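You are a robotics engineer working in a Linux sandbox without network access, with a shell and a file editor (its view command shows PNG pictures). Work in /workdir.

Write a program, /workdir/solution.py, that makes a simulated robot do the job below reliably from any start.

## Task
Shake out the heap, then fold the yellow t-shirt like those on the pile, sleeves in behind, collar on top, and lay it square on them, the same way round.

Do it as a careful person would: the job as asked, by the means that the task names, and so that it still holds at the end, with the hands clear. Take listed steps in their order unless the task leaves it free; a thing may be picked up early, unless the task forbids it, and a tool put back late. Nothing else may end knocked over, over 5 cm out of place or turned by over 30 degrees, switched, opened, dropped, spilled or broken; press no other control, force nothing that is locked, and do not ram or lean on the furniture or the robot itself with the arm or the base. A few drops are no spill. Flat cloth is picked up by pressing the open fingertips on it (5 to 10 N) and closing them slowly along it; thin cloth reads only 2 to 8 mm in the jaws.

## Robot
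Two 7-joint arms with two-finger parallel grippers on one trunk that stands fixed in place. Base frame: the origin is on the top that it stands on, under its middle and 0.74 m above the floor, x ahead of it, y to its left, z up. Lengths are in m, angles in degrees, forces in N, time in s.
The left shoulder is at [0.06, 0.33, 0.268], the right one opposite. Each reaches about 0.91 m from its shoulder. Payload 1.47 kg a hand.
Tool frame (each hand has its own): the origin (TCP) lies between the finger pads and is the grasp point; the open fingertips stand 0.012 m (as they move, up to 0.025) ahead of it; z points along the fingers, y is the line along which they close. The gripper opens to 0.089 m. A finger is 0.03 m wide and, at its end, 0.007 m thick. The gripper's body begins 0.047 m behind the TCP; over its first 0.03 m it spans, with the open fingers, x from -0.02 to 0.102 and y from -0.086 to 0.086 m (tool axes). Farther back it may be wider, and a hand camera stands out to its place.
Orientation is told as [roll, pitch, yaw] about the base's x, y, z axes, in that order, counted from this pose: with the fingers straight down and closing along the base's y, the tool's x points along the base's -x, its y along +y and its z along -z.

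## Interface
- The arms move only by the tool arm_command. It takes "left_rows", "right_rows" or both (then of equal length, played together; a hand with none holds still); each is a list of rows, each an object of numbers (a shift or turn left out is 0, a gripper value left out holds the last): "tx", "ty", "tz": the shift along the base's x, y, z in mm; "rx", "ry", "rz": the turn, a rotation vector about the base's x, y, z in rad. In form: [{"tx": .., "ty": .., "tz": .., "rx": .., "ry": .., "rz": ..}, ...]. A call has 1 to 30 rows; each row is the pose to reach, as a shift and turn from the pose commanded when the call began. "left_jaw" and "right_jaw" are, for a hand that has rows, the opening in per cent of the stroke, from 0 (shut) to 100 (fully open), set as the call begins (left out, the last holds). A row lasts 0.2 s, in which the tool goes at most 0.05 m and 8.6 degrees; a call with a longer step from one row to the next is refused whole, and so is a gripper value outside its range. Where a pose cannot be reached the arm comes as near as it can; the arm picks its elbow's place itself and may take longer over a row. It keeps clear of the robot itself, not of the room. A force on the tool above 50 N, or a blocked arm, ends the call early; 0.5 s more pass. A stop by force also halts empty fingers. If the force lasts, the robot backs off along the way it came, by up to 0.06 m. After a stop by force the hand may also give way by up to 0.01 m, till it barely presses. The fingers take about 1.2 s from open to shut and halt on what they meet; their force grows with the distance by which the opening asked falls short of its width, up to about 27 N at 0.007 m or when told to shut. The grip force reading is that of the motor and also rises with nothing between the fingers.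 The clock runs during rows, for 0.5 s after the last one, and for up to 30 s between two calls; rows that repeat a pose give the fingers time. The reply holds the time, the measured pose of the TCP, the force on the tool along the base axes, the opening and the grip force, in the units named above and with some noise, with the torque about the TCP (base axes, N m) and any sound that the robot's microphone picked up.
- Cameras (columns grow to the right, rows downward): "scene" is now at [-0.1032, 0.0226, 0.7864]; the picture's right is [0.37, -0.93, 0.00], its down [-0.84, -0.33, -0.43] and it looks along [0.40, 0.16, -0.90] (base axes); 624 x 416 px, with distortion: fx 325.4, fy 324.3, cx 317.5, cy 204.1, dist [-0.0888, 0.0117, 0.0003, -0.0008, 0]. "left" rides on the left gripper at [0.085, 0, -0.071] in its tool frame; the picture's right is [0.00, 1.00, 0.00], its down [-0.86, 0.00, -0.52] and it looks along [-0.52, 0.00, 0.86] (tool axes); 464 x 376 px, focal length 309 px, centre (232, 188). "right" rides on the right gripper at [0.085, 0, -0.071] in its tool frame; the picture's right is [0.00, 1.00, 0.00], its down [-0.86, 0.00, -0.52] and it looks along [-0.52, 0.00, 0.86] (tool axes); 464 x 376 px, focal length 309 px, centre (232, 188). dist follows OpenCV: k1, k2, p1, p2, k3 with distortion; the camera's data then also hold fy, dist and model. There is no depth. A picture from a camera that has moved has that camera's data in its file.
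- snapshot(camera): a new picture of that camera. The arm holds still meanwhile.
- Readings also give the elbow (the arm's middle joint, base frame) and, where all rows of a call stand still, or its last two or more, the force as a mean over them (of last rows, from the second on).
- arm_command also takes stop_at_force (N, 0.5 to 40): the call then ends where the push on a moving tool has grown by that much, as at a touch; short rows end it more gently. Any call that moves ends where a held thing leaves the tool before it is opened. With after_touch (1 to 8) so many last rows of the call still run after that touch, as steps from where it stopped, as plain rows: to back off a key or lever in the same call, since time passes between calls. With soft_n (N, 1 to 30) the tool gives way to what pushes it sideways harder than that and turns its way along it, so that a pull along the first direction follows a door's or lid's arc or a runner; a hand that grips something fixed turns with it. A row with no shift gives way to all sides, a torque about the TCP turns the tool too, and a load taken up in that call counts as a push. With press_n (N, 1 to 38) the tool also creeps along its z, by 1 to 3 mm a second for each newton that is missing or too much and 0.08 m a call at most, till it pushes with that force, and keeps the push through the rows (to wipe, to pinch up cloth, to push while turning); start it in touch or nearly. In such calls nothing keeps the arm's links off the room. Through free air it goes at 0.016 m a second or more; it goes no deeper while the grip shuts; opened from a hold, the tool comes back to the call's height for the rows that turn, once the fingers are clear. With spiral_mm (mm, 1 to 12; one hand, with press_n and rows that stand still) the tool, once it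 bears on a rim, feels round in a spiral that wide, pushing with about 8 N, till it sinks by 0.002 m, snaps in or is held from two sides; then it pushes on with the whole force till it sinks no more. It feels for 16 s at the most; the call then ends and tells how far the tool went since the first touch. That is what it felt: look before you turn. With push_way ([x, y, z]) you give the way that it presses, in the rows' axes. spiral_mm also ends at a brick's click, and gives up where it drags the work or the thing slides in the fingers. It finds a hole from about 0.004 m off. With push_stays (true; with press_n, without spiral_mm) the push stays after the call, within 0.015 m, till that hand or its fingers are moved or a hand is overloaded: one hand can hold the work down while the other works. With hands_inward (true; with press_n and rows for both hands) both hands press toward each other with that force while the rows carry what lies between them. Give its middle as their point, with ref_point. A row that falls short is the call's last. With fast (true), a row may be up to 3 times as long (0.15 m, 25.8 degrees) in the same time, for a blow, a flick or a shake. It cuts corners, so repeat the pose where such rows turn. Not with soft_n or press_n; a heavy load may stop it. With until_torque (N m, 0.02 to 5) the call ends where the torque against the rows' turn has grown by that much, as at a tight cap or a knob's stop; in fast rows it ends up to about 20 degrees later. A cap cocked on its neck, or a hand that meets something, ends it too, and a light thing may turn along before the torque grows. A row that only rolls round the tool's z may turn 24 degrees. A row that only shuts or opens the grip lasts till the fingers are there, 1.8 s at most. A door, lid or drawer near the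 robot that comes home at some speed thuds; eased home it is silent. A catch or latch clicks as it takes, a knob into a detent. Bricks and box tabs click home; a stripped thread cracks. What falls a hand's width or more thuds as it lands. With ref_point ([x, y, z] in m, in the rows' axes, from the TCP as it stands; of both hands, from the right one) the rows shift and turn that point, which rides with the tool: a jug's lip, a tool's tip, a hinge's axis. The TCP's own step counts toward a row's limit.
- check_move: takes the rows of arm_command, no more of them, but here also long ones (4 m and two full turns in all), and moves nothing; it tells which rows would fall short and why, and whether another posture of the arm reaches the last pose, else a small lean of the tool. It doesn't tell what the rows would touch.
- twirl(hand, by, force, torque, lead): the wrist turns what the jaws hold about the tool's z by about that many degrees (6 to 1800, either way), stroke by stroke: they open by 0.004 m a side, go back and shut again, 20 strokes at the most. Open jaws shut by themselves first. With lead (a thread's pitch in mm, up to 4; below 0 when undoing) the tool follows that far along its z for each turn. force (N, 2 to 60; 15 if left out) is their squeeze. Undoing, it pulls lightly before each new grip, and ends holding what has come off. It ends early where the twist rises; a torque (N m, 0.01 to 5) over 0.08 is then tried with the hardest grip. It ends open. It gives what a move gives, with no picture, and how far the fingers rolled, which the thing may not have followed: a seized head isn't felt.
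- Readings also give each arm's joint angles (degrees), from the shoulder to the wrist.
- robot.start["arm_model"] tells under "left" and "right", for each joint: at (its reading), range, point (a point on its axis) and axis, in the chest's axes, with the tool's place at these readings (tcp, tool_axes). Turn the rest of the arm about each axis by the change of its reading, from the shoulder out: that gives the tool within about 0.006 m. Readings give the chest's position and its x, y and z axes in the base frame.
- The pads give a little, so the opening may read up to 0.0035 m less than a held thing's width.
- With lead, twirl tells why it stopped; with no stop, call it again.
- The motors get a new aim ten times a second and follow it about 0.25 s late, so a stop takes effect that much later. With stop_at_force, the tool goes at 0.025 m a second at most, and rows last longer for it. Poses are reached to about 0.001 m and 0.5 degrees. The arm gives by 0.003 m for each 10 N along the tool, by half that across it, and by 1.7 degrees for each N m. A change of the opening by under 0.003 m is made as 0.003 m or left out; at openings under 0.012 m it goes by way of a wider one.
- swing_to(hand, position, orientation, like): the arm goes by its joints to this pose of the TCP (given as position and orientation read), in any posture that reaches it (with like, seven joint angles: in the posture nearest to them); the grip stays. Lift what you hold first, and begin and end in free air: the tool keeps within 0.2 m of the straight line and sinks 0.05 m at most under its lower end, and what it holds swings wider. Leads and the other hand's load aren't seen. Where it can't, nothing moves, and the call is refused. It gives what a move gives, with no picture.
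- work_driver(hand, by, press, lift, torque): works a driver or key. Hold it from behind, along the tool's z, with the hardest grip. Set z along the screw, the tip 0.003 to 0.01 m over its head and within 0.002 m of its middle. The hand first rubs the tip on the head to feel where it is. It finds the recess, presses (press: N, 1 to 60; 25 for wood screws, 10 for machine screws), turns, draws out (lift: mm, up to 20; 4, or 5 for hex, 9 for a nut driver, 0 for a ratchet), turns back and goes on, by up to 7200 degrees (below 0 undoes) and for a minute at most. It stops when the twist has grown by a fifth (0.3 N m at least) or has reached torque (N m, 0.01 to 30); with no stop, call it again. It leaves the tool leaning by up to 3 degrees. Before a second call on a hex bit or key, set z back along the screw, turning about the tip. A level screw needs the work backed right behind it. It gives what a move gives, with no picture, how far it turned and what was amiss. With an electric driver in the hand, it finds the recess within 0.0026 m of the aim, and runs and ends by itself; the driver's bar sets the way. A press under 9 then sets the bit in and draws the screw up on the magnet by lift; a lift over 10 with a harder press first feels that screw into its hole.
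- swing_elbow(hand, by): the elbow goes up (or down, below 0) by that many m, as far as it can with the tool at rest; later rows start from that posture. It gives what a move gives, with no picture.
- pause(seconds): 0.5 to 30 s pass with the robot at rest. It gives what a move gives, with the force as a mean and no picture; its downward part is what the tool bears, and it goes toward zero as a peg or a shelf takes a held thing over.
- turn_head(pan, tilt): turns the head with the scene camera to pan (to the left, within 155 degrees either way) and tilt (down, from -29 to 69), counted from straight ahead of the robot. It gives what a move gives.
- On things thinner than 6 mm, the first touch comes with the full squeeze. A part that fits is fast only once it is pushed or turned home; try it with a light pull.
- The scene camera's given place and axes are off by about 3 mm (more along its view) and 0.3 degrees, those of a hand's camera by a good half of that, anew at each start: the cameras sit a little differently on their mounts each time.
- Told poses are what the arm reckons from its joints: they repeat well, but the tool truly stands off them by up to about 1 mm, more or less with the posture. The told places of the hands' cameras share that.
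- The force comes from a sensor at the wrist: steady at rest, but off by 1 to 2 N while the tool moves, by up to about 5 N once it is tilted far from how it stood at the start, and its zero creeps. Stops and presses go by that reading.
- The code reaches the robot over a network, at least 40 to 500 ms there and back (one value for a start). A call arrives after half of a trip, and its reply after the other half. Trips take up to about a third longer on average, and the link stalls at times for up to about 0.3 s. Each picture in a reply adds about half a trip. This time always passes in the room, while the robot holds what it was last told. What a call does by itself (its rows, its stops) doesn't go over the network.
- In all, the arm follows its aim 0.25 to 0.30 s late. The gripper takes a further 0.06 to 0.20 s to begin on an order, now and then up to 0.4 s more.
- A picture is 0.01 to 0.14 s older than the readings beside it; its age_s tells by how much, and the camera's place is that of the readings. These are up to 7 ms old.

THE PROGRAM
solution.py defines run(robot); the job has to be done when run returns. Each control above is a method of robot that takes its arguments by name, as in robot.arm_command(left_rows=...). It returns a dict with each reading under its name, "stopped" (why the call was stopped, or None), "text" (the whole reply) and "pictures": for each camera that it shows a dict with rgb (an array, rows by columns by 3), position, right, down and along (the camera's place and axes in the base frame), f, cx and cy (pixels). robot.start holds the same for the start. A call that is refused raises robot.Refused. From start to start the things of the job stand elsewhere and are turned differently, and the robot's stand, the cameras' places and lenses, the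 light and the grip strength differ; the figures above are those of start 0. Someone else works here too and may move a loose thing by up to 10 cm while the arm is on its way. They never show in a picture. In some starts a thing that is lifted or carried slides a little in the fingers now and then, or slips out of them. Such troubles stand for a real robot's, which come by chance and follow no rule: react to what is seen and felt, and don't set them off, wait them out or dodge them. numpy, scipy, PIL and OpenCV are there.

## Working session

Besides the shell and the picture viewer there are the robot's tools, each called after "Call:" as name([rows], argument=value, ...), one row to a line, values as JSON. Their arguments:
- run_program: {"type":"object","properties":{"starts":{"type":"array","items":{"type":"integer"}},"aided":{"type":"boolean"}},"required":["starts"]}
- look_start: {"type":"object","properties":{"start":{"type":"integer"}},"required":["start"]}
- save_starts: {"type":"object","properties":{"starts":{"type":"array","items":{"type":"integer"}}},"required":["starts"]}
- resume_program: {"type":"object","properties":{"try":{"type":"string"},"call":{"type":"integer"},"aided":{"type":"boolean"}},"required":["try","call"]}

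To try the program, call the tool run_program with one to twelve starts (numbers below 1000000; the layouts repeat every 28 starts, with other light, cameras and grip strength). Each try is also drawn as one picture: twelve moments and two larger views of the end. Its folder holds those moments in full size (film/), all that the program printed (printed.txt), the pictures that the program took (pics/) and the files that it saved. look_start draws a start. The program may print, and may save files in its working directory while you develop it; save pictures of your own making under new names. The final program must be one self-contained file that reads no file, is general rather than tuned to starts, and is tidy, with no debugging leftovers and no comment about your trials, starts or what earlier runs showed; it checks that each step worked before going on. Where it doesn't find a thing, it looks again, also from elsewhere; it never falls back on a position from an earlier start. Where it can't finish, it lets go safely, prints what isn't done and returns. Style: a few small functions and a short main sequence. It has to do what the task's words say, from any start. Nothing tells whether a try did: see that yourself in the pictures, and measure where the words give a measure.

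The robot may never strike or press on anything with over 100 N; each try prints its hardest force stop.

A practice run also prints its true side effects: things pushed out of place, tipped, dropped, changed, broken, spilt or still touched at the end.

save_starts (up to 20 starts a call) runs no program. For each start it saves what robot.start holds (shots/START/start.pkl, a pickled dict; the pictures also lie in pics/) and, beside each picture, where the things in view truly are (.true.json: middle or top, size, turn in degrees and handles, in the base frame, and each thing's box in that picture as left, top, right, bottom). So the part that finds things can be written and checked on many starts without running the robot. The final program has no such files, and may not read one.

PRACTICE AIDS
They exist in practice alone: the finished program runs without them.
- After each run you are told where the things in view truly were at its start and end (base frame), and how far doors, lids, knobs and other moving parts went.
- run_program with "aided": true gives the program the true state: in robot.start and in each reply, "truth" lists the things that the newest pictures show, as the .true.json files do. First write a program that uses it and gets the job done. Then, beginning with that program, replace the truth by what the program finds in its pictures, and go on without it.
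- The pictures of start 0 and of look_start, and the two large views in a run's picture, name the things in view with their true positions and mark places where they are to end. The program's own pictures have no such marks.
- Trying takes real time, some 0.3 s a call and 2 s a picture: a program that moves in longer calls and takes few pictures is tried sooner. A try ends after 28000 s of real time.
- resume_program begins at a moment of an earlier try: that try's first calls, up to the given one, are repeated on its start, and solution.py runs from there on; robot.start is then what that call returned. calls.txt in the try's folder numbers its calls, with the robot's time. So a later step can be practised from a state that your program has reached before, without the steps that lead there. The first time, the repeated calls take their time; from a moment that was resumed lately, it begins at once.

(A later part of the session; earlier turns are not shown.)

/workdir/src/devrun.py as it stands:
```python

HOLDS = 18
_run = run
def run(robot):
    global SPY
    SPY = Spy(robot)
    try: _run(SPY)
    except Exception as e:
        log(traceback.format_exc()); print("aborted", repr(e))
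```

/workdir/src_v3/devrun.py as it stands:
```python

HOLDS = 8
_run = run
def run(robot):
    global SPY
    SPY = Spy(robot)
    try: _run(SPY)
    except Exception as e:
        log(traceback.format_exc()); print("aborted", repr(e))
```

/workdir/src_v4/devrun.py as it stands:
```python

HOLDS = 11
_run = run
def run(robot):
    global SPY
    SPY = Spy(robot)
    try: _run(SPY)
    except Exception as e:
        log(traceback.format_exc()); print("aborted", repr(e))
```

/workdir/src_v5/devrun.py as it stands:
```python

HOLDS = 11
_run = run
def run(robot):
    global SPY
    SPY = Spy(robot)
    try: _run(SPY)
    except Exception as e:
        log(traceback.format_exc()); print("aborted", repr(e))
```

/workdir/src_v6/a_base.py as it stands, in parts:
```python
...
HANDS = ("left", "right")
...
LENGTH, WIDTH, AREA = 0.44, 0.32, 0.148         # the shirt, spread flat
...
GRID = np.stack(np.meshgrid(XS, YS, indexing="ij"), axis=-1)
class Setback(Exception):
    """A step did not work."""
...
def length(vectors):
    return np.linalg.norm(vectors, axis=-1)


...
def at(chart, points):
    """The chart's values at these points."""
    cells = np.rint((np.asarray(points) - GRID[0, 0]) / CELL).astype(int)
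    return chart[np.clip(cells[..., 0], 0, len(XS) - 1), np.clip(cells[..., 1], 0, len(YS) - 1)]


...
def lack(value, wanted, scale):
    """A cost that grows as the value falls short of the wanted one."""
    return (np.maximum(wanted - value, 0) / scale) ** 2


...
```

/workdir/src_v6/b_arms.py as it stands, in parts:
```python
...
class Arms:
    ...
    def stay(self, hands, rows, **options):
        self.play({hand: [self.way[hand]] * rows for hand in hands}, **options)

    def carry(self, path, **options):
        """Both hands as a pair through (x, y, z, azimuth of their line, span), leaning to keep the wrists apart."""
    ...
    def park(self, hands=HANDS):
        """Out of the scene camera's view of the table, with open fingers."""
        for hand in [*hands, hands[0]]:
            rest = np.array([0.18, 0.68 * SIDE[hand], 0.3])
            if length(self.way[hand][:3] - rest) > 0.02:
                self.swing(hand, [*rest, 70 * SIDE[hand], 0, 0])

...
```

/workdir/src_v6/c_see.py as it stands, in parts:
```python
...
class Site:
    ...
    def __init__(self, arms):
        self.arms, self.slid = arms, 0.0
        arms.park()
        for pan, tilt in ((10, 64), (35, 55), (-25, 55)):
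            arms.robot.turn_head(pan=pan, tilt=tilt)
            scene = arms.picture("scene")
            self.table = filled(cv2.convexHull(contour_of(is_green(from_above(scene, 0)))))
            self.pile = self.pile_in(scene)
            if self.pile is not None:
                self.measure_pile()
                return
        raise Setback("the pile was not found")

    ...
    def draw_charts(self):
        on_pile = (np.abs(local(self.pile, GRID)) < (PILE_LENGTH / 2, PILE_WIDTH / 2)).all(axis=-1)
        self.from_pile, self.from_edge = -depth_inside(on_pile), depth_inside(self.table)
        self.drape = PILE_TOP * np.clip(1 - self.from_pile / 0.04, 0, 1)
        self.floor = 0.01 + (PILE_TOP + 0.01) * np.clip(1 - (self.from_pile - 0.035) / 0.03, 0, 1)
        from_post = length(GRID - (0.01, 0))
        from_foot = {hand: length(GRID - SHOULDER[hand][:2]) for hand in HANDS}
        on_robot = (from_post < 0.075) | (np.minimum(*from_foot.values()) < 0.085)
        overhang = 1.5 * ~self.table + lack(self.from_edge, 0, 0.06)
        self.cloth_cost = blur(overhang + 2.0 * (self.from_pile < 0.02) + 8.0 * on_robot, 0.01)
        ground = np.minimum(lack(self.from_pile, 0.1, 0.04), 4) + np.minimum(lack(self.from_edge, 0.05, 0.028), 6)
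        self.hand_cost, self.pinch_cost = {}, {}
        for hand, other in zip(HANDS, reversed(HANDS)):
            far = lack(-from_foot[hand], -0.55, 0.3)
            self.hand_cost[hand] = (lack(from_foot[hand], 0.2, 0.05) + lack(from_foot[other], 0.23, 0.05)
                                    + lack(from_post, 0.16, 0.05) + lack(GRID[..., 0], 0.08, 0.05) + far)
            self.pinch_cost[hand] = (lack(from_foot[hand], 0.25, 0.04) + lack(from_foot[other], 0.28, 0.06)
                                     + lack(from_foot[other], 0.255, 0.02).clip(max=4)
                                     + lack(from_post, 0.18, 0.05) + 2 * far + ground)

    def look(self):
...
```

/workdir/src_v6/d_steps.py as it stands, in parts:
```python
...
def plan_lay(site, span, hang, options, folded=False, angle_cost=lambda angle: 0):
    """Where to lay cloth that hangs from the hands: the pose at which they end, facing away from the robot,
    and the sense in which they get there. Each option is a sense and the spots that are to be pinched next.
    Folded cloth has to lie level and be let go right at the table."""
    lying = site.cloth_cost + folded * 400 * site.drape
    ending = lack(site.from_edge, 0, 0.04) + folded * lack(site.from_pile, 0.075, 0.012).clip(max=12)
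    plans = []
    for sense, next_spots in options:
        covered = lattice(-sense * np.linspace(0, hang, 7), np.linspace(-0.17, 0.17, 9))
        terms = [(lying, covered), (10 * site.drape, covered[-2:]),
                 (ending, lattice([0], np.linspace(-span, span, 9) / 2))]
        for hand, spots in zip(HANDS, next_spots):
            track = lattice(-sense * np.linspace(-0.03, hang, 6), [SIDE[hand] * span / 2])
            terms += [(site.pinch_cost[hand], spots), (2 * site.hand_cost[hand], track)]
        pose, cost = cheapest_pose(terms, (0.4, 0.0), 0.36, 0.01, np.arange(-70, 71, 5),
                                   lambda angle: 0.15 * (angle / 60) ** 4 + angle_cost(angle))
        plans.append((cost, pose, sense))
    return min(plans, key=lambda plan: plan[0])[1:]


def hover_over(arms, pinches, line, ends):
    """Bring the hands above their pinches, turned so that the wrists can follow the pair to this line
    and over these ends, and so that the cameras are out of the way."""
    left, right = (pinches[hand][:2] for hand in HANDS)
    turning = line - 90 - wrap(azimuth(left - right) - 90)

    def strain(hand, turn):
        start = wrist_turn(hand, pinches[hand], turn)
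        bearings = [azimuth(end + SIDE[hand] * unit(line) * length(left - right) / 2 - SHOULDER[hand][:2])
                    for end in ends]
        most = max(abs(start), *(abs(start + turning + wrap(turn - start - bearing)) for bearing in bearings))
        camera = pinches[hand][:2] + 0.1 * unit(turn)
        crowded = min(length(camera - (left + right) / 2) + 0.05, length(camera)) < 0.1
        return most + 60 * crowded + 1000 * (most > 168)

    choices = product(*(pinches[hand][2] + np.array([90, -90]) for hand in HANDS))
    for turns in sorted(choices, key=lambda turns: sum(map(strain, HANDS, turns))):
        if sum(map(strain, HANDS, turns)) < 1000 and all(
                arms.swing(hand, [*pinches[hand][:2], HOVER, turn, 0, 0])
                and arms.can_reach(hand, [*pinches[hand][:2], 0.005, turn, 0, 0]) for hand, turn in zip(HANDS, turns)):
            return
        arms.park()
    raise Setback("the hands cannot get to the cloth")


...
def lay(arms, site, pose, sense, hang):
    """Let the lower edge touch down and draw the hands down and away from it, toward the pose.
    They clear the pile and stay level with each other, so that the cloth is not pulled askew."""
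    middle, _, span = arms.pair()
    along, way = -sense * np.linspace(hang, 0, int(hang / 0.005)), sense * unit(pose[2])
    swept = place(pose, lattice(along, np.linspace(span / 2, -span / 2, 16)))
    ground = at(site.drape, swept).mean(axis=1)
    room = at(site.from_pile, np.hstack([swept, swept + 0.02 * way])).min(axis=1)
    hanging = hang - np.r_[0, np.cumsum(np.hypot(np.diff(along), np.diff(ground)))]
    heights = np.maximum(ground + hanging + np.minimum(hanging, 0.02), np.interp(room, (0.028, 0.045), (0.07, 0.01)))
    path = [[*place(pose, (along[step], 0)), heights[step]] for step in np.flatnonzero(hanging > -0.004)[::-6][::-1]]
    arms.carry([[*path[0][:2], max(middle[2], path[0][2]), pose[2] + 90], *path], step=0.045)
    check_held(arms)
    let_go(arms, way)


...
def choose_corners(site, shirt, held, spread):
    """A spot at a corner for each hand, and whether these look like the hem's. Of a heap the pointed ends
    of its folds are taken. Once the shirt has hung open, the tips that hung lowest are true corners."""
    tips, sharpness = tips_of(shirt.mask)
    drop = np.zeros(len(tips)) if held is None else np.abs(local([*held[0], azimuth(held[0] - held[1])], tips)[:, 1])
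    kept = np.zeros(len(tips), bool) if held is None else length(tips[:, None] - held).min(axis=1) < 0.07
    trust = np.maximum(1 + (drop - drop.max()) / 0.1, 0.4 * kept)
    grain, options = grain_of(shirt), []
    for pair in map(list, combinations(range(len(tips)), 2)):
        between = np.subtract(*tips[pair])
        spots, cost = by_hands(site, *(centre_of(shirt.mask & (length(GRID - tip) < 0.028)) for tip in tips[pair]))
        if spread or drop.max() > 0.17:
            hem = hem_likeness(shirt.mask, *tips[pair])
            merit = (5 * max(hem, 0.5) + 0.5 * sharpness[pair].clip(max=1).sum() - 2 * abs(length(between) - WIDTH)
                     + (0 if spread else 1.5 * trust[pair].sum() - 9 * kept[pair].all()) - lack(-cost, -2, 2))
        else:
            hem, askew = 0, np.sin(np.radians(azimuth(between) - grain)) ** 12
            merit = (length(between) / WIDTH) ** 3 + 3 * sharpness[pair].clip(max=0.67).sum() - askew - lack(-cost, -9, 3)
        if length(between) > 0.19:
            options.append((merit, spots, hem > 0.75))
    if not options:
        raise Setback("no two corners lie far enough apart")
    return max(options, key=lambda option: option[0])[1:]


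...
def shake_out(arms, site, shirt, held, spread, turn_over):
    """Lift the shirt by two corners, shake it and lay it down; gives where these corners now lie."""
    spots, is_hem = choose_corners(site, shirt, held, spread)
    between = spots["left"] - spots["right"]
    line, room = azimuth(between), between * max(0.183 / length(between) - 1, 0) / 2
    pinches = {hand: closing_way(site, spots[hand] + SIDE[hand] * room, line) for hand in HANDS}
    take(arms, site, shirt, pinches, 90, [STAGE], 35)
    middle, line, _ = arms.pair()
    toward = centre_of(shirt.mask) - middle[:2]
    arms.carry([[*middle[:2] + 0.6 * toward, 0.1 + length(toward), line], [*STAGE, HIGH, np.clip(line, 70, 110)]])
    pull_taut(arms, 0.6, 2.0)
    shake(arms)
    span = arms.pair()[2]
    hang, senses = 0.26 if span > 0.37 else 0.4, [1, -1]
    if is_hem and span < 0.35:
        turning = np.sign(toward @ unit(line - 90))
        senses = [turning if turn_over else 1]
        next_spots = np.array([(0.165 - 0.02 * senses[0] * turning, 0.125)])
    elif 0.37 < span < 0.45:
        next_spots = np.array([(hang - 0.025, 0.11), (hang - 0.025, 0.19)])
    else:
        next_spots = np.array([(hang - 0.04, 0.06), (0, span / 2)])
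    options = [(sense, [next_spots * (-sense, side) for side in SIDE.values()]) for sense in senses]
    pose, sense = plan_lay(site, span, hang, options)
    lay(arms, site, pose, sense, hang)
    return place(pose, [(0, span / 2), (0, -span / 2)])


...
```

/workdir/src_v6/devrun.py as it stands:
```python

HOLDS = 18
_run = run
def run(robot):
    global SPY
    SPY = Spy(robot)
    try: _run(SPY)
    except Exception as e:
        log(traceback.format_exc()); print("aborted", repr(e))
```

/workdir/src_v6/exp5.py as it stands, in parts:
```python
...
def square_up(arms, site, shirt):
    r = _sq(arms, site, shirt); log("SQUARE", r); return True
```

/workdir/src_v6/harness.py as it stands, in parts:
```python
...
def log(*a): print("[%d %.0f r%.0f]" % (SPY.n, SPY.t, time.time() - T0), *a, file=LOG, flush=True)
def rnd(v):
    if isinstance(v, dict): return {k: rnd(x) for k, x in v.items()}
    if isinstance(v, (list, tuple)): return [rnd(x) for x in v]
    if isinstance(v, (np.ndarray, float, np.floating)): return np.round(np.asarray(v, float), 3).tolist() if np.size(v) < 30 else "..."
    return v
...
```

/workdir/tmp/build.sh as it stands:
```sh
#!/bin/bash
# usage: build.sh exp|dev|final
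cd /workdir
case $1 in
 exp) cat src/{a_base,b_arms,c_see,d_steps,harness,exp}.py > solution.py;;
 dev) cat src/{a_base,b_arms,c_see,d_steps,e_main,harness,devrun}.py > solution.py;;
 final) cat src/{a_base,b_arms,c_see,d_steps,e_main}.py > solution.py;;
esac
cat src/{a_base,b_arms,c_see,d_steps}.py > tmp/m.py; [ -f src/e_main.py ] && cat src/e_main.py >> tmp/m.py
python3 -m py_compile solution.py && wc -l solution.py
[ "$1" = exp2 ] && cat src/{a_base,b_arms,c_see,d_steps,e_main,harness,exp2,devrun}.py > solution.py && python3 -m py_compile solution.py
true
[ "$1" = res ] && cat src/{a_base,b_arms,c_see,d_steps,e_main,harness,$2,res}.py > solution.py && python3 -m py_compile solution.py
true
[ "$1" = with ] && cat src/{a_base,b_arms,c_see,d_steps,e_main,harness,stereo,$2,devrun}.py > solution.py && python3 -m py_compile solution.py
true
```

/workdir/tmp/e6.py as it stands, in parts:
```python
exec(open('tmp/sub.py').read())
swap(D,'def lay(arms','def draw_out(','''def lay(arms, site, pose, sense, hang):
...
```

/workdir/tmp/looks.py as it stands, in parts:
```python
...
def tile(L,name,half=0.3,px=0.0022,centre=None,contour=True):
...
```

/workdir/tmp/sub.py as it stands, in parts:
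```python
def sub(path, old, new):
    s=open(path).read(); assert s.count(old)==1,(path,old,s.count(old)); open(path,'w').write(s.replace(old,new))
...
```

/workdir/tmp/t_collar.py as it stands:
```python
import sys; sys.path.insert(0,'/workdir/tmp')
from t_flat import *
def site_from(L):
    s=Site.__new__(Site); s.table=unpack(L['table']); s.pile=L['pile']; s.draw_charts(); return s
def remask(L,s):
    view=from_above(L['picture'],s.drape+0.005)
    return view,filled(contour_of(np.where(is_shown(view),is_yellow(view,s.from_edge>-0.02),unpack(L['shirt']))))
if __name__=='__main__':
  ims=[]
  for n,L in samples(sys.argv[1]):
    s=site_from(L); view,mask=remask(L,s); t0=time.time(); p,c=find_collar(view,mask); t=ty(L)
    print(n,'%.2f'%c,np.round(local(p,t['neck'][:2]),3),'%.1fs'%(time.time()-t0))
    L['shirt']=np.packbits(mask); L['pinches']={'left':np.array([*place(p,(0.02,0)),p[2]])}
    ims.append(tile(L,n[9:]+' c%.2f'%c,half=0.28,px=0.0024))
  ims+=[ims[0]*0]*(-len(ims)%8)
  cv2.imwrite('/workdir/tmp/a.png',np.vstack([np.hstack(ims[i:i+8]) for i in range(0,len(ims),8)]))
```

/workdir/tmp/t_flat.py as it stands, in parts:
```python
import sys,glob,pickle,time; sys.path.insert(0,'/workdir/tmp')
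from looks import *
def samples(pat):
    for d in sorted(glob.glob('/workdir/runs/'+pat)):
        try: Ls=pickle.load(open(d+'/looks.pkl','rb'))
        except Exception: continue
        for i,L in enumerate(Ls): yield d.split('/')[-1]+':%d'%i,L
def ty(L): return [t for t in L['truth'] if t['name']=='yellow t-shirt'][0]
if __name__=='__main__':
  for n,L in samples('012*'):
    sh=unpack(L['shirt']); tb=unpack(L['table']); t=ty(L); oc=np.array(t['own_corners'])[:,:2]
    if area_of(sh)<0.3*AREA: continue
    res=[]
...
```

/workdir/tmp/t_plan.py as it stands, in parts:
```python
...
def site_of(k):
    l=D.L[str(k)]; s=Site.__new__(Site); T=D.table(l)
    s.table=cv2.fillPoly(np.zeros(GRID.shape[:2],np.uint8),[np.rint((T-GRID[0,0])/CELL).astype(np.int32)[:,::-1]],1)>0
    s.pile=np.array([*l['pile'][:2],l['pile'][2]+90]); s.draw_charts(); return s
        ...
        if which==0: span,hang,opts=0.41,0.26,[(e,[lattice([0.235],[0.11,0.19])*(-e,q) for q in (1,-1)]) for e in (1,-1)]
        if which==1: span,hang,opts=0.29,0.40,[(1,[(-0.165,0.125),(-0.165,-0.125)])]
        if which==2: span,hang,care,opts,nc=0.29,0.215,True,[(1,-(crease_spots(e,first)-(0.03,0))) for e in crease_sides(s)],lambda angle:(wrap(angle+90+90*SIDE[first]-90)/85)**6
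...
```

View /workdir/tmp/a.png

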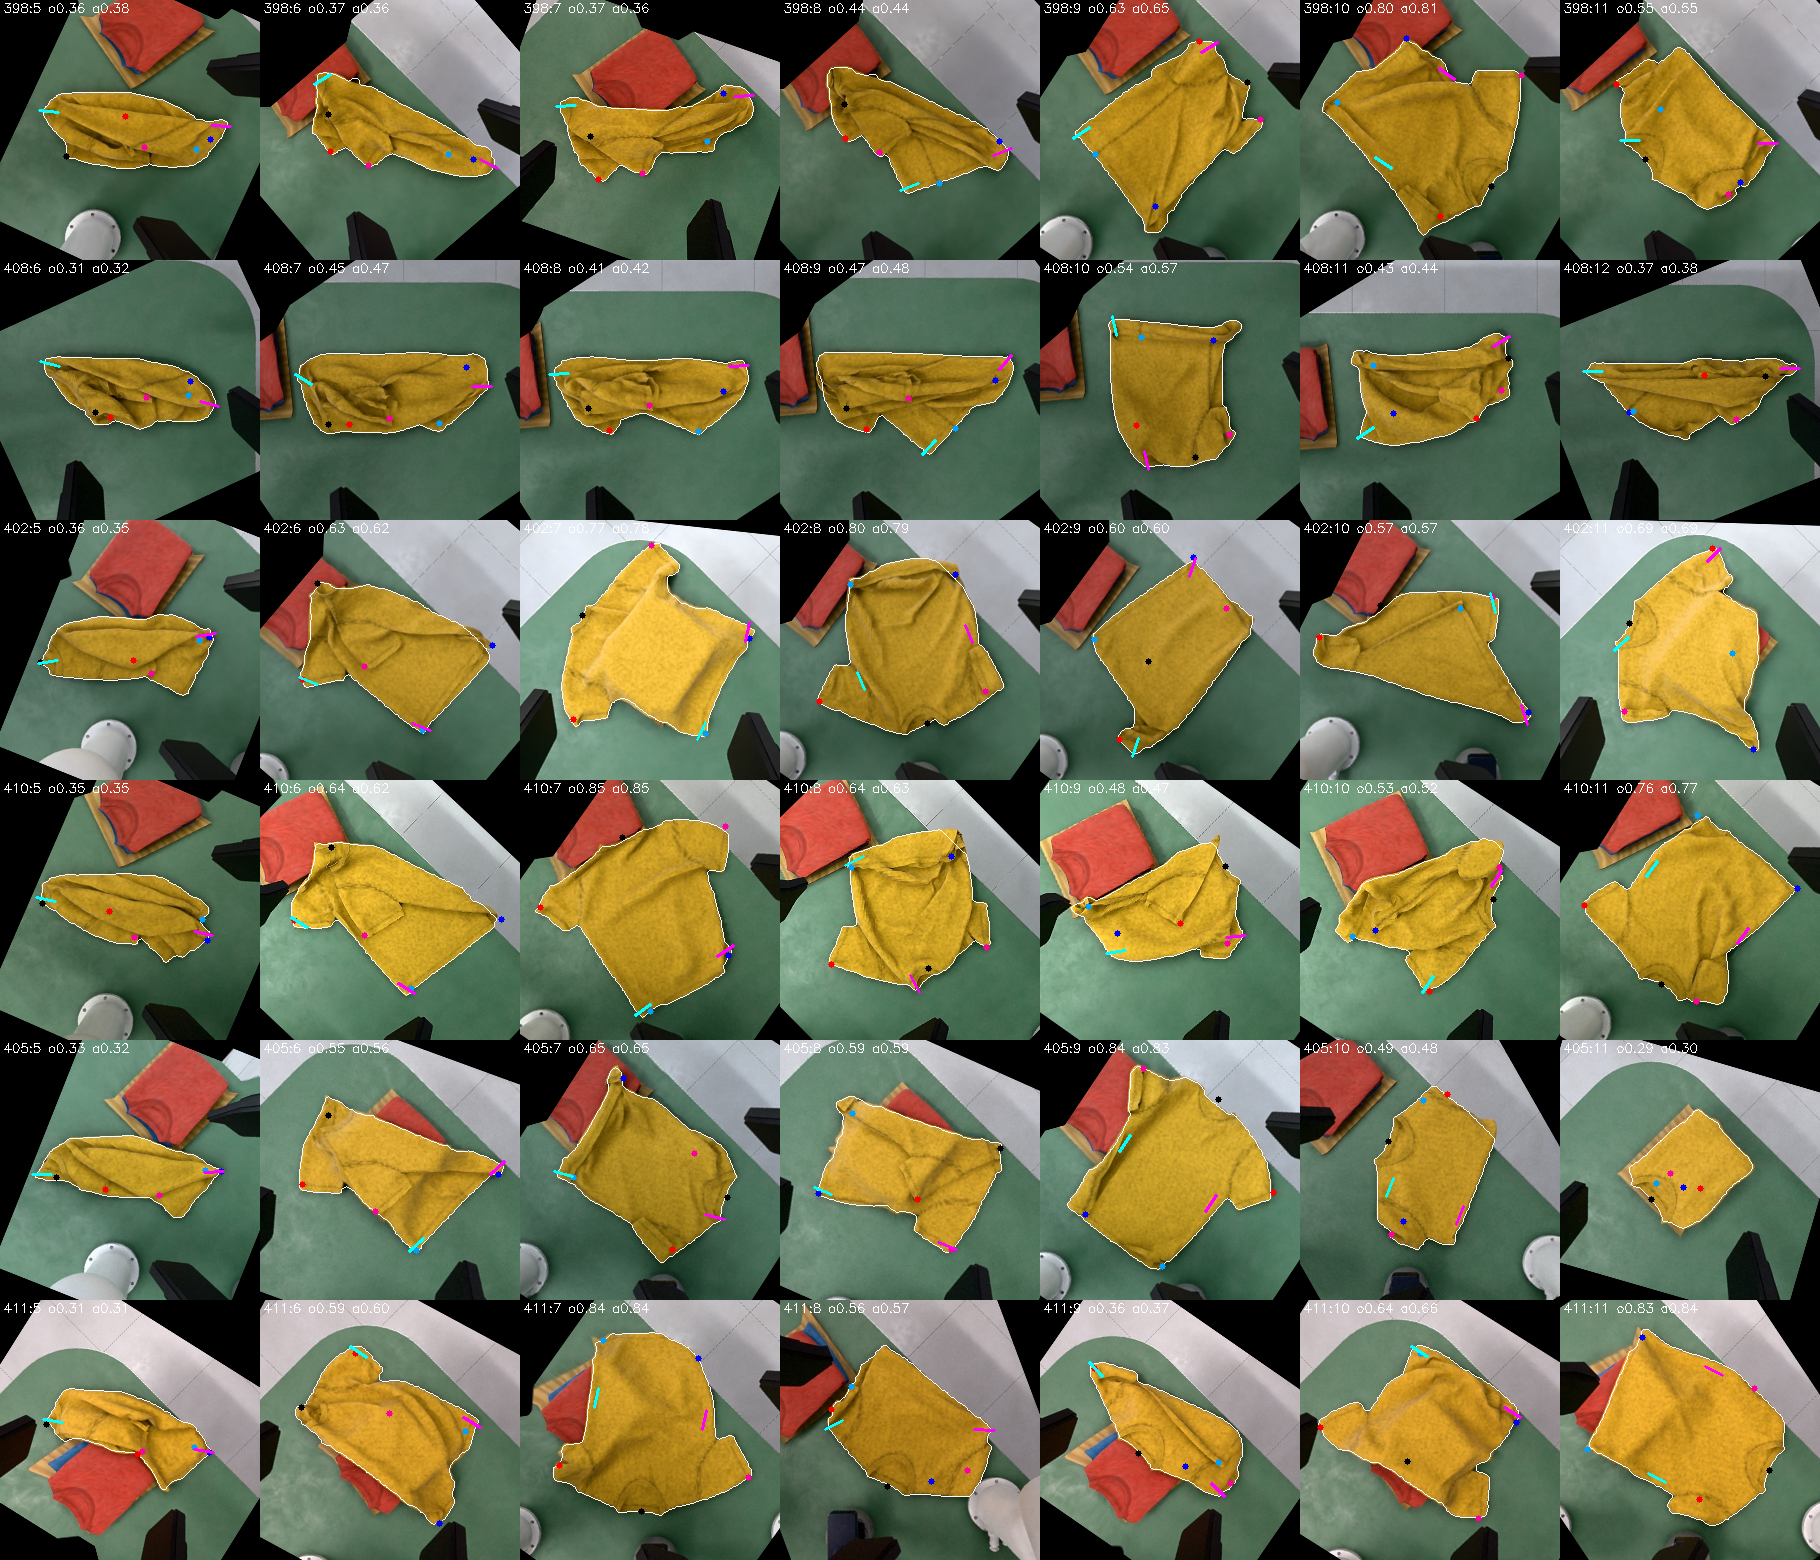

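```bash
cd /workdir; python3 - <<'E'
exec(open('tmp/sub.py').read())
sub(D,"ground = at(site.drape, swept).mean(axis=1)","ground = at(site.drape, swept).reshape(-1, 2, 8).max(axis=2).mean(axis=1)")
sub(D,"""    arms.carry([[*path[0][:2], max(middle[2], path[0][2]), pose[2] + 90], *path], step=0.045)
""","""    arms.carry([[*path[0][:2], max(middle[2], path[0][2]), pose[2] + 90]], step=0.045)
    arms.stay(HANDS, 8)
    arms.carry(path, step=0.045)
""")
sub(D,'''"""Let the lower edge touch down and draw the hands down and away from it, toward the pose.
    They clear''','''"""Let the cloth come to rest, touch its lower edge down and draw the hands down and away, toward the pose.
    They clear''')
sub(D,"np.array([(0.165 - 0.02 * senses[0] * turning, 0.125)])","np.array([(0.19, 0.125)])")
sub(D,"lying = site.cloth_cost + folded * 400 * site.drape","lying = site.cloth_cost + folded * (400 * site.drape + 2 * lack(site.from_edge, 0, 0.06))")
sub(D,"""            merit = (5 * max(hem, 0.5) + 0.5 * sharpness[pair].clip(max=1).sum() - 2 * abs(length(between) - WIDTH)
                     + (0 if spread else 1.5 * trust[pair].sum() - 9 * kept[pair].all()) - lack(-cost, -2, 2))
""","""            merit = (5 * max(hem, 0.5) + 0.5 * sharpness[pair].clip(max=1).sum() - 2 * abs(length(between) - WIDTH)
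                     - lack(-cost, -2, 2))
""")
sub(D,"""            merit = (length(between) / WIDTH) ** 3 + 3 * sharpness[pair].clip(max=0.67).sum() - askew - lack(-cost, -9, 3)
""","""            merit = ((length(between) / WIDTH) ** 3 + 3 * sharpness[pair].clip(max=0.67).sum() - askew
                     - lack(-cost, -9, 3))
        if not spread:
            merit += 1.5 * trust[pair].sum() - 9 * kept[pair].all()
""")
# remembered unreachable spots, far cost
sub(C,"self.arms, self.slid = arms, 0.0","self.arms, self.slid, self.barred = arms, 0.0, []")
sub(C,"""                                     + lack(from_post, 0.18, 0.05) + 2 * far + ground)
""","""                                     + lack(from_post, 0.18, 0.05) + lack(-from_foot[hand], -0.77, 0.025)
                                     + 2 * far + ground)
        for hand, spot in self.barred:
            self.pinch_cost[hand] += 20 * (length(GRID - spot) < 0.035)

    def bar(self, pinches):
        \"\"\"Keep away from the harder of two pinches that the hands could not get to.\"\"\"
        hand = max(HANDS, key=lambda hand: at(self.pinch_cost[hand], pinches[hand][:2]))
        self.barred.append((hand, pinches[hand][:2]))
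        self.draw_charts()
""")
sub(D,"""            return
        arms.park()
    raise Setback("the hands cannot get to the cloth")
""","""            return True
        arms.park()
    return False
""")
sub(D,'''and so that the cameras are out of the way."""''','''and so that the cameras are out of the way; False if they cannot get there."""''')
sub(D,"""    hover_over(arms, pinches, line, ends)
""","""    if not hover_over(arms, pinches, line, ends):
        site.bar(pinches)
        raise Setback("the hands cannot get to the cloth")
""")
E
sed -i 's/s=Site.__new__(Site);/s=Site.__new__(Site); s.barred=[];/' tmp/t_plan.py; grep -n "Site.__new__" tmp/*.py | cut -c1-160
cat > src/exp9.py <<'E'
# end after the first packet
_sq = square_up
def square_up(arms, site, shirt):
    r = _sq(arms, site, shirt); log("SQUARE", rnd(r)); print({k: round(float(v), 2) for k, v in r.items()}); return dict(ok=0.1)
E
sed -i 's/^HOLDS = 18/HOLDS = 8/' src/devrun.py; bash tmp/build.sh with exp9; sed -i 's/(-0.165,0.125),(-0.165,-0.125)/(-0.19,0.125),(-0.19,-0.125)/' tmp/t_plan.py; python3 tmp/t_plan.py
```

```text
tmp/t_collar.py:4:    s=Site.__new__(Site); s.table=unpack(L['table']); s.pile=L['pile']; s.draw_charts(); return s
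tmp/t_pile.py:6:    st=pickle.load(open(f'/workdir/shots/{k}/start.pkl','rb')); s=Site.__new__(Site)
tmp/t_plan.py:5:    l=D.L[str(k)]; s=Site.__new__(Site); s.barred=[]; T=D.table(l)
tmp/t_see.py:5:    s=Site.__new__(Site); s.table=unpack(L['table']); s.pile=L['pile']; s.draw_charts()
1142 solution.py
```

View /workdir/tmp/a.png

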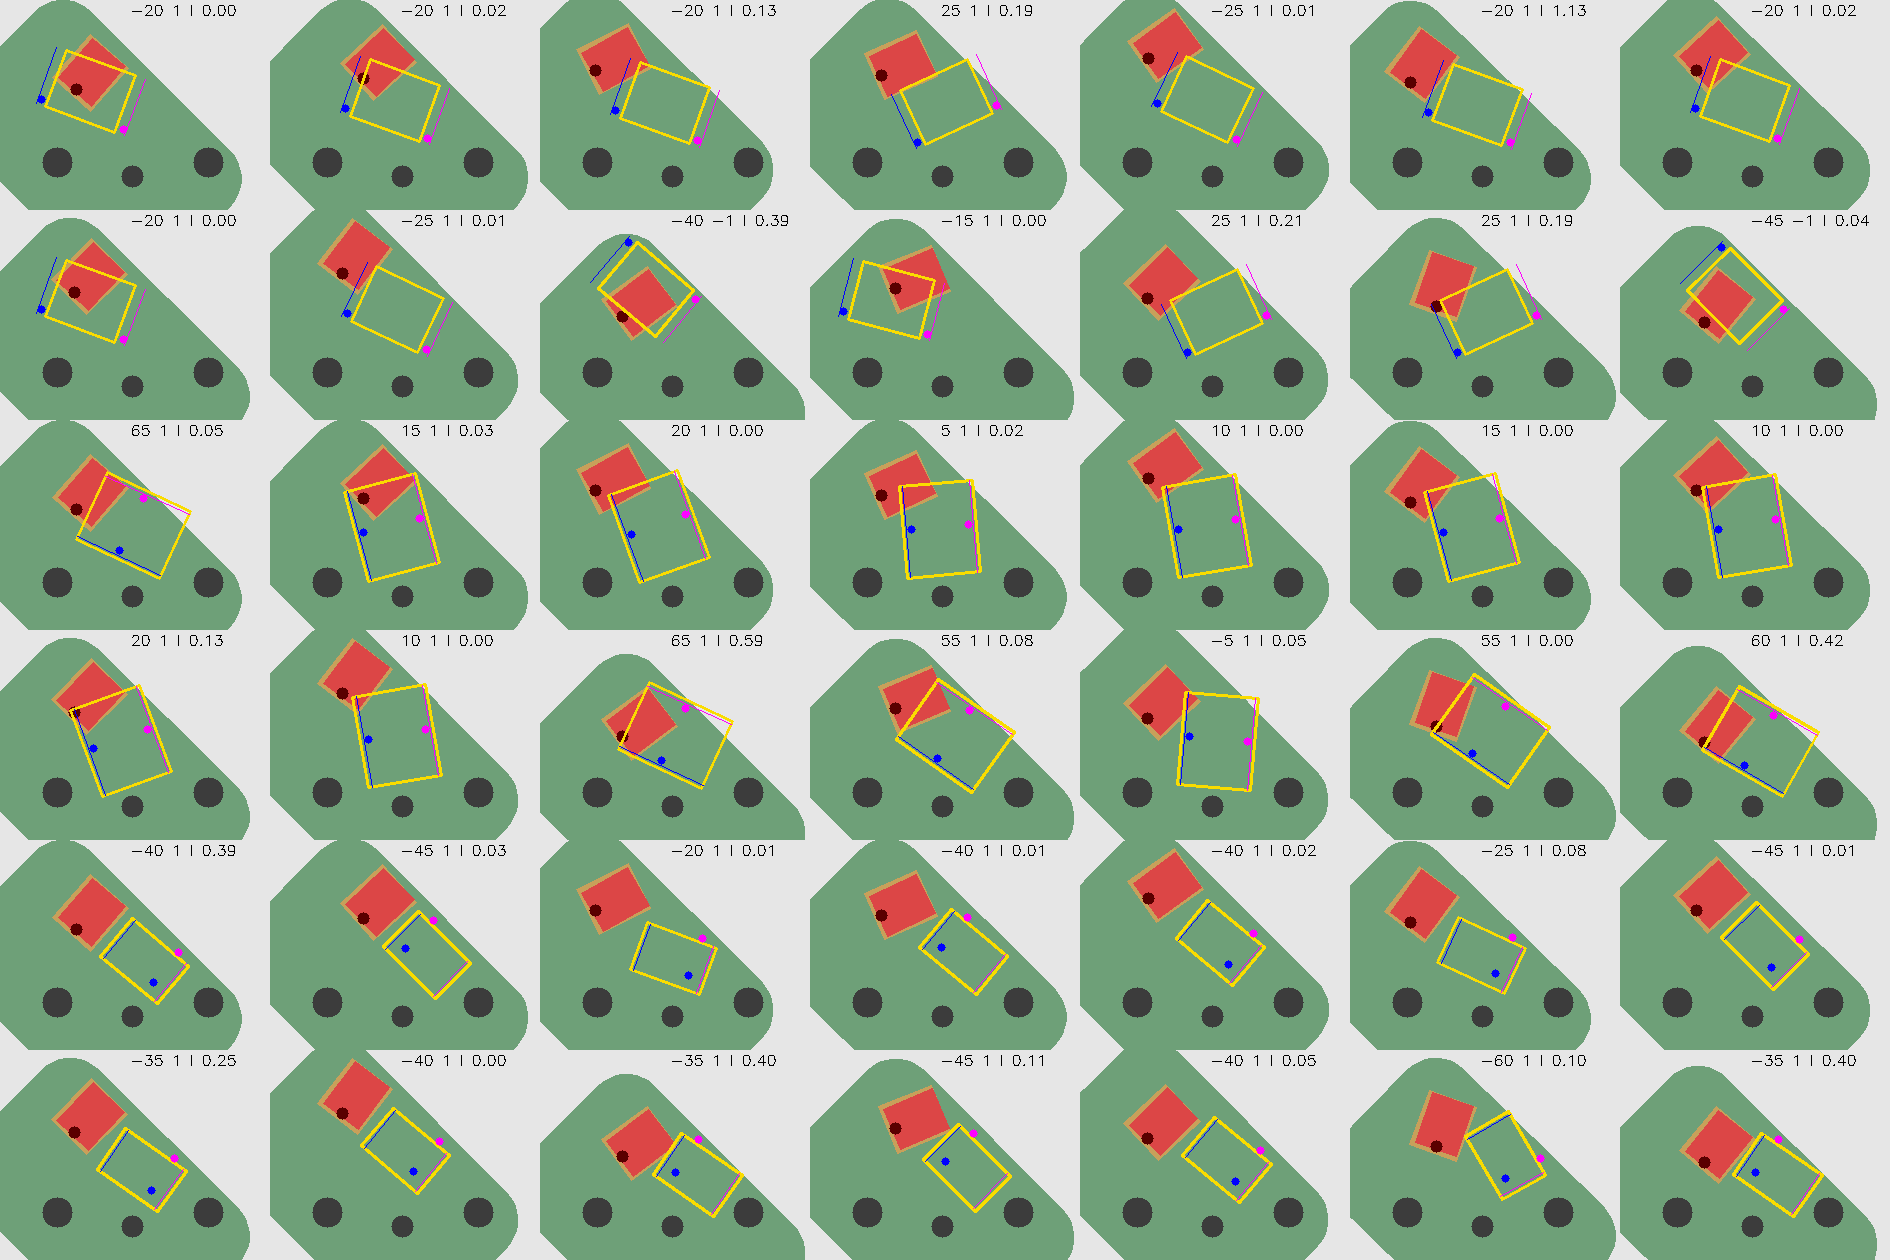

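```bash
cd /workdir; sed -i 's/s=Site.__new__(Site);/s=Site.__new__(Site); s.barred=[];/' tmp/t_see.py tmp/t_collar.py
```

```text
(no output)
```

Call:
run_program(starts=[420,446,438,434,426,430,433,439,421,424,442,423], aided=true)

```text
start 420: the program ran to its end; ended at 284 s after 133 calls; force stops 0; side effects: none; picture: runs/037_start420/film.png
truly, at the start (base frame, m): yellow t-shirt middle [0.213, 0.093, 0.028], its own corners (two of the hem, then the upper outer ends) [[0.227, 0.029, 0.002], [0.291, 0.095, 0.002], [0.3, 0.135, 0.001], [0.162, 0.015, 0.001]], the middle of its top edge [0.184, 0.19, 0.002], 20% lying open; folded red t-shirt middle [0.451, 0.178, 0.039], turned 49.0 degrees; folded blue t-shirt middle [0.446, 0.191, 0.018], turned 46.0 degrees; bamboo board middle [0.449, 0.185, 0.004], turned 48.0 degrees
truly, at the end (base frame, m): yellow t-shirt middle [0.446, 0.18, 0.061], its own corners (two of the hem, then the upper outer ends) [[0.361, 0.195, 0.056], [0.396, 0.264, 0.051], [0.406, 0.16, 0.05], [0.439, 0.232, 0.059]], the middle of its top edge [0.352, 0.251, 0.05], 29% lying open
{'edges': 0.65, 'size': 0.31, 'cloth sticking out': 0.27, 'corners': 0.36, 'collar': 0.42, 'wrinkles': 0.56}
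Done: the shirt lies folded on the pile.

start 446: the program ran to its end; ended at 285 s after 127 calls; force stops 0; side effects: none; picture: runs/037_start446/film.png
truly, at the start (base frame, m): yellow t-shirt middle [0.214, -0.011, 0.028], its own corners (two of the hem, then the upper outer ends) [[0.243, -0.069, 0.002], [0.288, 0.011, 0.002], [0.288, 0.051, 0.003], [0.183, -0.099, 0.001]], the middle of its top edge [0.161, 0.077, 0.002], 21% lying open; folded red t-shirt middle [0.355, 0.147, 0.039], turned 51.0 degrees; folded blue t-shirt middle [0.347, 0.159, 0.018], turned 49.0 degrees; bamboo board middle [0.352, 0.154, 0.004], turned 50.0 degrees
truly, at the end (base frame, m): yellow t-shirt middle [0.37, 0.136, 0.061], its own corners (two of the hem, then the upper outer ends) [[0.316, 0.185, 0.051], [0.324, 0.208, 0.055], [0.314, 0.114, 0.059], [0.378, 0.178, 0.051]], the middle of its top edge [0.273, 0.212, 0.051], 30% lying open
{'edges': 0.35, 'size': 0.29, 'cloth sticking out': 0.36, 'corners': 0.45, 'collar': 0.42, 'wrinkles': 0.57}
Done: the shirt lies folded on the pile.

start 438: the program ran to its end; ended at 255 s after 128 calls; force stops 0; side effects: none; picture: runs/037_start438/film.png
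truly, at the start (base frame, m): yellow t-shirt middle [0.305, 0.151, 0.028], its own corners (two of the hem, then the upper outer ends) [[0.344, 0.098, 0.002], [0.375, 0.185, 0.002], [0.367, 0.225, 0.001], [0.29, 0.058, 0.001]], the middle of its top edge [0.239, 0.228, 0.002], 20% lying open; folded red t-shirt middle [0.573, 0.233, 0.039], turned 27.0 degrees; folded blue t-shirt middle [0.575, 0.244, 0.018], turned 25.0 degrees; bamboo board middle [0.573, 0.24, 0.004], turned 26.0 degrees
truly, at the end (base frame, m): yellow t-shirt middle [0.58, 0.232, 0.062], its own corners (two of the hem, then the upper outer ends) [[0.516, 0.302, 0.051], [0.558, 0.299, 0.064], [0.546, 0.234, 0.051], [0.599, 0.284, 0.061]], the middle of its top edge [0.528, 0.337, 0.05], 29% lying open
{'edges': 0.48, 'size': 0.25, 'cloth sticking out': 0.18, 'corners': 0.41, 'collar': 0.71, 'wrinkles': 0.53}
Done: the shirt lies folded on the pile.

start 434: the program ran to its end; ended at 310 s after 129 calls; force stops 0; side effects: none; picture: runs/037_start434/film.png
truly, at the start (base frame, m): yellow t-shirt middle [0.365, 0.04, 0.028], its own corners (two of the hem, then the upper outer ends) [[0.416, -0.001, 0.002], [0.424, 0.091, 0.002], [0.407, 0.128, 0.001], [0.373, -0.053, 0.001]], the middle of its top edge [0.281, 0.099, 0.002], 21% lying open; folded red t-shirt middle [0.597, 0.171, 0.039], turned 46.0 degrees; folded blue t-shirt middle [0.595, 0.184, 0.018], turned 43.0 degrees; bamboo board middle [0.595, 0.178, 0.004], turned 45.0 degrees
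truly, at the end (base frame, m): yellow t-shirt middle [0.607, 0.166, 0.06], its own corners (two of the hem, then the upper outer ends) [[0.521, 0.21, 0.059], [0.569, 0.234, 0.051], [0.566, 0.159, 0.05], [0.606, 0.222, 0.059]], the middle of its top edge [0.523, 0.249, 0.051], 30% lying open
{'edges': 0.44, 'size': 0.36, 'cloth sticking out': 0.24, 'corners': 0.37, 'collar': 0.44, 'wrinkles': 0.49}
Done: the shirt lies folded on the pile.

start 426: the program ran to its end; ended at 271 s after 128 calls; force stops 0; side effects: none; picture: runs/037_start426/film.png
truly, at the start (base frame, m): yellow t-shirt middle [0.331, 0.049, 0.028], its own corners (two of the hem, then the upper outer ends) [[0.357, -0.011, 0.002], [0.407, 0.066, 0.002], [0.408, 0.107, 0.001], [0.296, -0.037, 0.001]], the middle of its top edge [0.284, 0.139, 0.002], 20% lying open; folded red t-shirt middle [0.569, 0.199, 0.039], turned 36.0 degrees; folded blue t-shirt middle [0.573, 0.216, 0.018], turned 34.0 degrees; bamboo board middle [0.568, 0.206, 0.004], turned 35.0 degrees
truly, at the end (base frame, m): yellow t-shirt middle [0.567, 0.195, 0.062], its own corners (two of the hem, then the upper outer ends) [[0.489, 0.26, 0.052], [0.53, 0.273, 0.051], [0.524, 0.183, 0.05], [0.535, 0.229, 0.07]], the middle of its top edge [0.508, 0.288, 0.054], 28% lying open
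{'edges': 0.91, 'size': 1.31, 'cloth sticking out': 0.39, 'corners': 0.42, 'collar': 0.54, 'wrinkles': 0.24}
Done: the shirt lies folded on the pile.

start 430: the program ran to its end; ended at 278 s after 128 calls; force stops 0; side effects: none; picture: runs/037_start430/film.png
truly, at the start (base frame, m): yellow t-shirt middle [0.162, 0.069, 0.028], its own corners (two of the hem, then the upper outer ends) [[0.192, 0.011, 0.002], [0.236, 0.091, 0.002], [0.235, 0.132, 0.001], [0.132, -0.019, 0.001]], the middle of its top edge [0.109, 0.156, 0.002], 20% lying open; folded red t-shirt middle [0.487, 0.258, 0.039], turned 54.0 degrees; folded blue t-shirt middle [0.478, 0.268, 0.018], turned 51.0 degrees; bamboo board middle [0.484, 0.265, 0.004], turned 52.0 degrees
truly, at the end (base frame, m): yellow t-shirt middle [0.489, 0.255, 0.06], its own corners (two of the hem, then the upper outer ends) [[0.389, 0.296, 0.051], [0.433, 0.302, 0.051], [0.443, 0.241, 0.051], [0.481, 0.3, 0.059]], the middle of its top edge [0.394, 0.318, 0.052], 29% lying open
{'edges': 0.55, 'size': 0.37, 'cloth sticking out': 0.42, 'corners': 0.37, 'collar': 0.45, 'wrinkles': 0.24}
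Done: the shirt lies folded on the pile.

start 433: the program ran to its end; ended at 284 s after 129 calls; force stops 0; side effects: none; picture: runs/037_start433/film.png
truly, at the start (base frame, m): yellow t-shirt middle [0.161, 0.086, 0.028], its own corners (two of the hem, then the upper outer ends) [[0.182, 0.024, 0.002], [0.238, 0.097, 0.002], [0.243, 0.138, 0.001], [0.118, 0.004, 0.001]], the middle of its top edge [0.122, 0.181, 0.002], 21% lying open; folded red t-shirt middle [0.477, 0.183, 0.039], turned 46.0 degrees; folded blue t-shirt middle [0.475, 0.196, 0.018], turned 44.0 degrees; bamboo board middle [0.475, 0.19, 0.004], turned 45.0 degrees
truly, at the end (base frame, m): yellow t-shirt middle [0.486, 0.177, 0.062], its own corners (two of the hem, then the upper outer ends) [[0.41, 0.22, 0.06], [0.463, 0.248, 0.061], [0.439, 0.168, 0.051], [0.496, 0.233, 0.062]], the middle of its top edge [0.394, 0.254, 0.051], 28% lying open
{'edges': 0.53, 'size': 0.41, 'cloth sticking out': 0.3, 'corners': 0.61, 'collar': 0.47, 'wrinkles': 1.96}
Done: the shirt lies folded on the pile.

start 439: the program ran to its end; ended at 265 s after 127 calls; force stops 0; side effects: none; picture: runs/037_start439/film.png
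truly, at the start (base frame, m): yellow t-shirt middle [0.131, 0.019, 0.028], its own corners (two of the hem, then the upper outer ends) [[0.184, -0.021, 0.002], [0.189, 0.071, 0.002], [0.17, 0.107, 0.001], [0.143, -0.074, 0.001]], the middle of its top edge [0.046, 0.074, 0.002], 21% lying open; folded red t-shirt middle [0.361, 0.139, 0.039], turned 37.0 degrees; folded blue t-shirt middle [0.365, 0.156, 0.018], turned 35.0 degrees; bamboo board middle [0.359, 0.146, 0.004], turned 36.0 degrees
truly, at the end (base frame, m): yellow t-shirt middle [0.36, 0.136, 0.061], its own corners (two of the hem, then the upper outer ends) [[0.305, 0.201, 0.053], [0.346, 0.215, 0.058], [0.313, 0.127, 0.058], [0.368, 0.189, 0.051]], the middle of its top edge [0.294, 0.23, 0.05], 28% lying open
{'edges': 0.5, 'size': 0.4, 'cloth sticking out': 0.17, 'corners': 0.27, 'collar': 0.44, 'wrinkles': 0.49}
Done: the shirt lies folded on the pile.

start 421: the program ran to its end; ended at 273 s after 128 calls; force stops 0; side effects: none; picture: runs/037_start421/film.png
truly, at the start (base frame, m): yellow t-shirt middle [0.229, 0.05, 0.028], its own corners (two of the hem, then the upper outer ends) [[0.268, -0.002, 0.002], [0.298, 0.085, 0.002], [0.29, 0.125, 0.001], [0.214, -0.042, 0.001]], the middle of its top edge [0.162, 0.127, 0.002], 21% lying open; folded red t-shirt middle [0.495, 0.1, 0.039], turned 44.0 degrees; folded blue t-shirt middle [0.495, 0.114, 0.018], turned 41.0 degrees; bamboo board middle [0.493, 0.107, 0.004], turned 42.0 degrees
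truly, at the end (base frame, m): yellow t-shirt middle [0.498, 0.097, 0.061], its own corners (two of the hem, then the upper outer ends) [[0.443, 0.148, 0.055], [0.474, 0.174, 0.055], [0.443, 0.084, 0.059], [0.501, 0.14, 0.051]], the middle of its top edge [0.418, 0.182, 0.051], 28% lying open
{'edges': 0.52, 'size': 0.45, 'cloth sticking out': 0.13, 'corners': 0.25, 'collar': 0.43, 'wrinkles': 0.57}
Done: the shirt lies folded on the pile.

start 424: the program ran to its end; ended at 275 s after 133 calls; force stops 0; side effects: none; picture: runs/037_start424/film.png
truly, at the start (base frame, m): yellow t-shirt middle [0.184, 0.061, 0.028], its own corners (two of the hem, then the upper outer ends) [[0.225, 0.01, 0.002], [0.253, 0.097, 0.002], [0.244, 0.137, 0.001], [0.172, -0.032, 0.001]], the middle of its top edge [0.115, 0.136, 0.002], 20% lying open; folded red t-shirt middle [0.481, 0.177, 0.039], turned 25.0 degrees; folded blue t-shirt middle [0.483, 0.187, 0.018], turned 23.0 degrees; bamboo board middle [0.482, 0.184, 0.004], turned 24.0 degrees
truly, at the end (base frame, m): yellow t-shirt middle [0.5, 0.182, 0.063], its own corners (two of the hem, then the upper outer ends) [[0.495, 0.268, 0.052], [0.533, 0.299, 0.058], [0.462, 0.151, 0.058], [0.503, 0.215, 0.051]], the middle of its top edge [0.48, 0.284, 0.064], 27% lying open
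{'edges': 1.06, 'size': 1.09, 'cloth sticking out': 0.08, 'corners': 0.41, 'collar': 0.71, 'wrinkles': 0.57}
Done: the shirt lies folded on the pile.

start 442: the program ran to its end; ended at 268 s after 128 calls; force stops 0; side effects: none; picture: runs/037_start442/film.png
truly, at the start (base frame, m): yellow t-shirt middle [0.255, -0.014, 0.028], its own corners (two of the hem, then the upper outer ends) [[0.292, -0.068, 0.002], [0.325, 0.017, 0.002], [0.319, 0.058, 0.001], [0.237, -0.106, 0.001]], the middle of its top edge [0.19, 0.065, 0.002], 21% lying open; folded red t-shirt middle [0.464, 0.116, 0.039], turned 23.0 degrees; folded blue t-shirt middle [0.465, 0.125, 0.018], turned 20.0 degrees; bamboo board middle [0.464, 0.124, 0.004], turned 22.0 degrees
truly, at the end (base frame, m): yellow t-shirt middle [0.473, 0.122, 0.061], its own corners (two of the hem, then the upper outer ends) [[0.439, 0.202, 0.052], [0.477, 0.211, 0.053], [0.435, 0.108, 0.063], [0.491, 0.164, 0.05]], the middle of its top edge [0.439, 0.23, 0.053], 28% lying open
{'edges': 0.7, 'size': 0.68, 'cloth sticking out': 0.19, 'corners': 0.49, 'collar': 0.42, 'wrinkles': 0.42}
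Done: the shirt lies folded on the pile.

start 423: the program ran to its end; ended at 257 s after 126 calls; force stops 0; side effects: none; picture: runs/037_start423/film.png
truly, at the start (base frame, m): yellow t-shirt middle [0.437, -0.016, 0.028], its own corners (two of the hem, then the upper outer ends) [[0.5, -0.033, 0.002], [0.471, 0.054, 0.002], [0.44, 0.08, 0.001], [0.482, -0.098, 0.001]], the middle of its top edge [0.337, 0.003, 0.002], 20% lying open; folded red t-shirt middle [0.459, 0.33, 0.039], turned 109.0 degrees; folded blue t-shirt middle [0.446, 0.331, 0.018], turned 107.0 degrees; bamboo board middle [0.451, 0.331, 0.004], turned 108.0 degrees
truly, at the end (base frame, m): yellow t-shirt middle [0.456, 0.331, 0.06], its own corners (two of the hem, then the upper outer ends) [[0.376, 0.286, 0.053], [0.369, 0.336, 0.057], [0.438, 0.279, 0.051], [0.421, 0.354, 0.059]], the middle of its top edge [0.35, 0.291, 0.05], 29% lying open
{'edges': 0.71, 'size': 0.55, 'cloth sticking out': 0.3, 'corners': 0.45, 'collar': 0.49, 'wrinkles': 0.54}
Done: the shirt lies folded on the pile.
```

```bash
cd /workdir; python3 - <<'E'
import sys,glob; sys.path.insert(0,'/workdir/tmp')
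from looks import *
rows=[]
for d in sorted(glob.glob('/workdir/runs/037_start*')):
    Ls=pickle.load(open(d+'/looks.pkl','rb'))
    rows.append(np.hstack([tile(Ls[2],d[-3:],half=0.3,px=0.002,contour=False),tile(Ls[3],d[-3:],half=0.24,px=0.0016,contour=False)]))
cv2.imwrite('/workdir/tmp/b.png',np.vstack([np.hstack(rows[i:i+3]) for i in (0,3,6,9)]))
E
python3 tmp/packets.py '037_start*'
```

```text
(no output)
```

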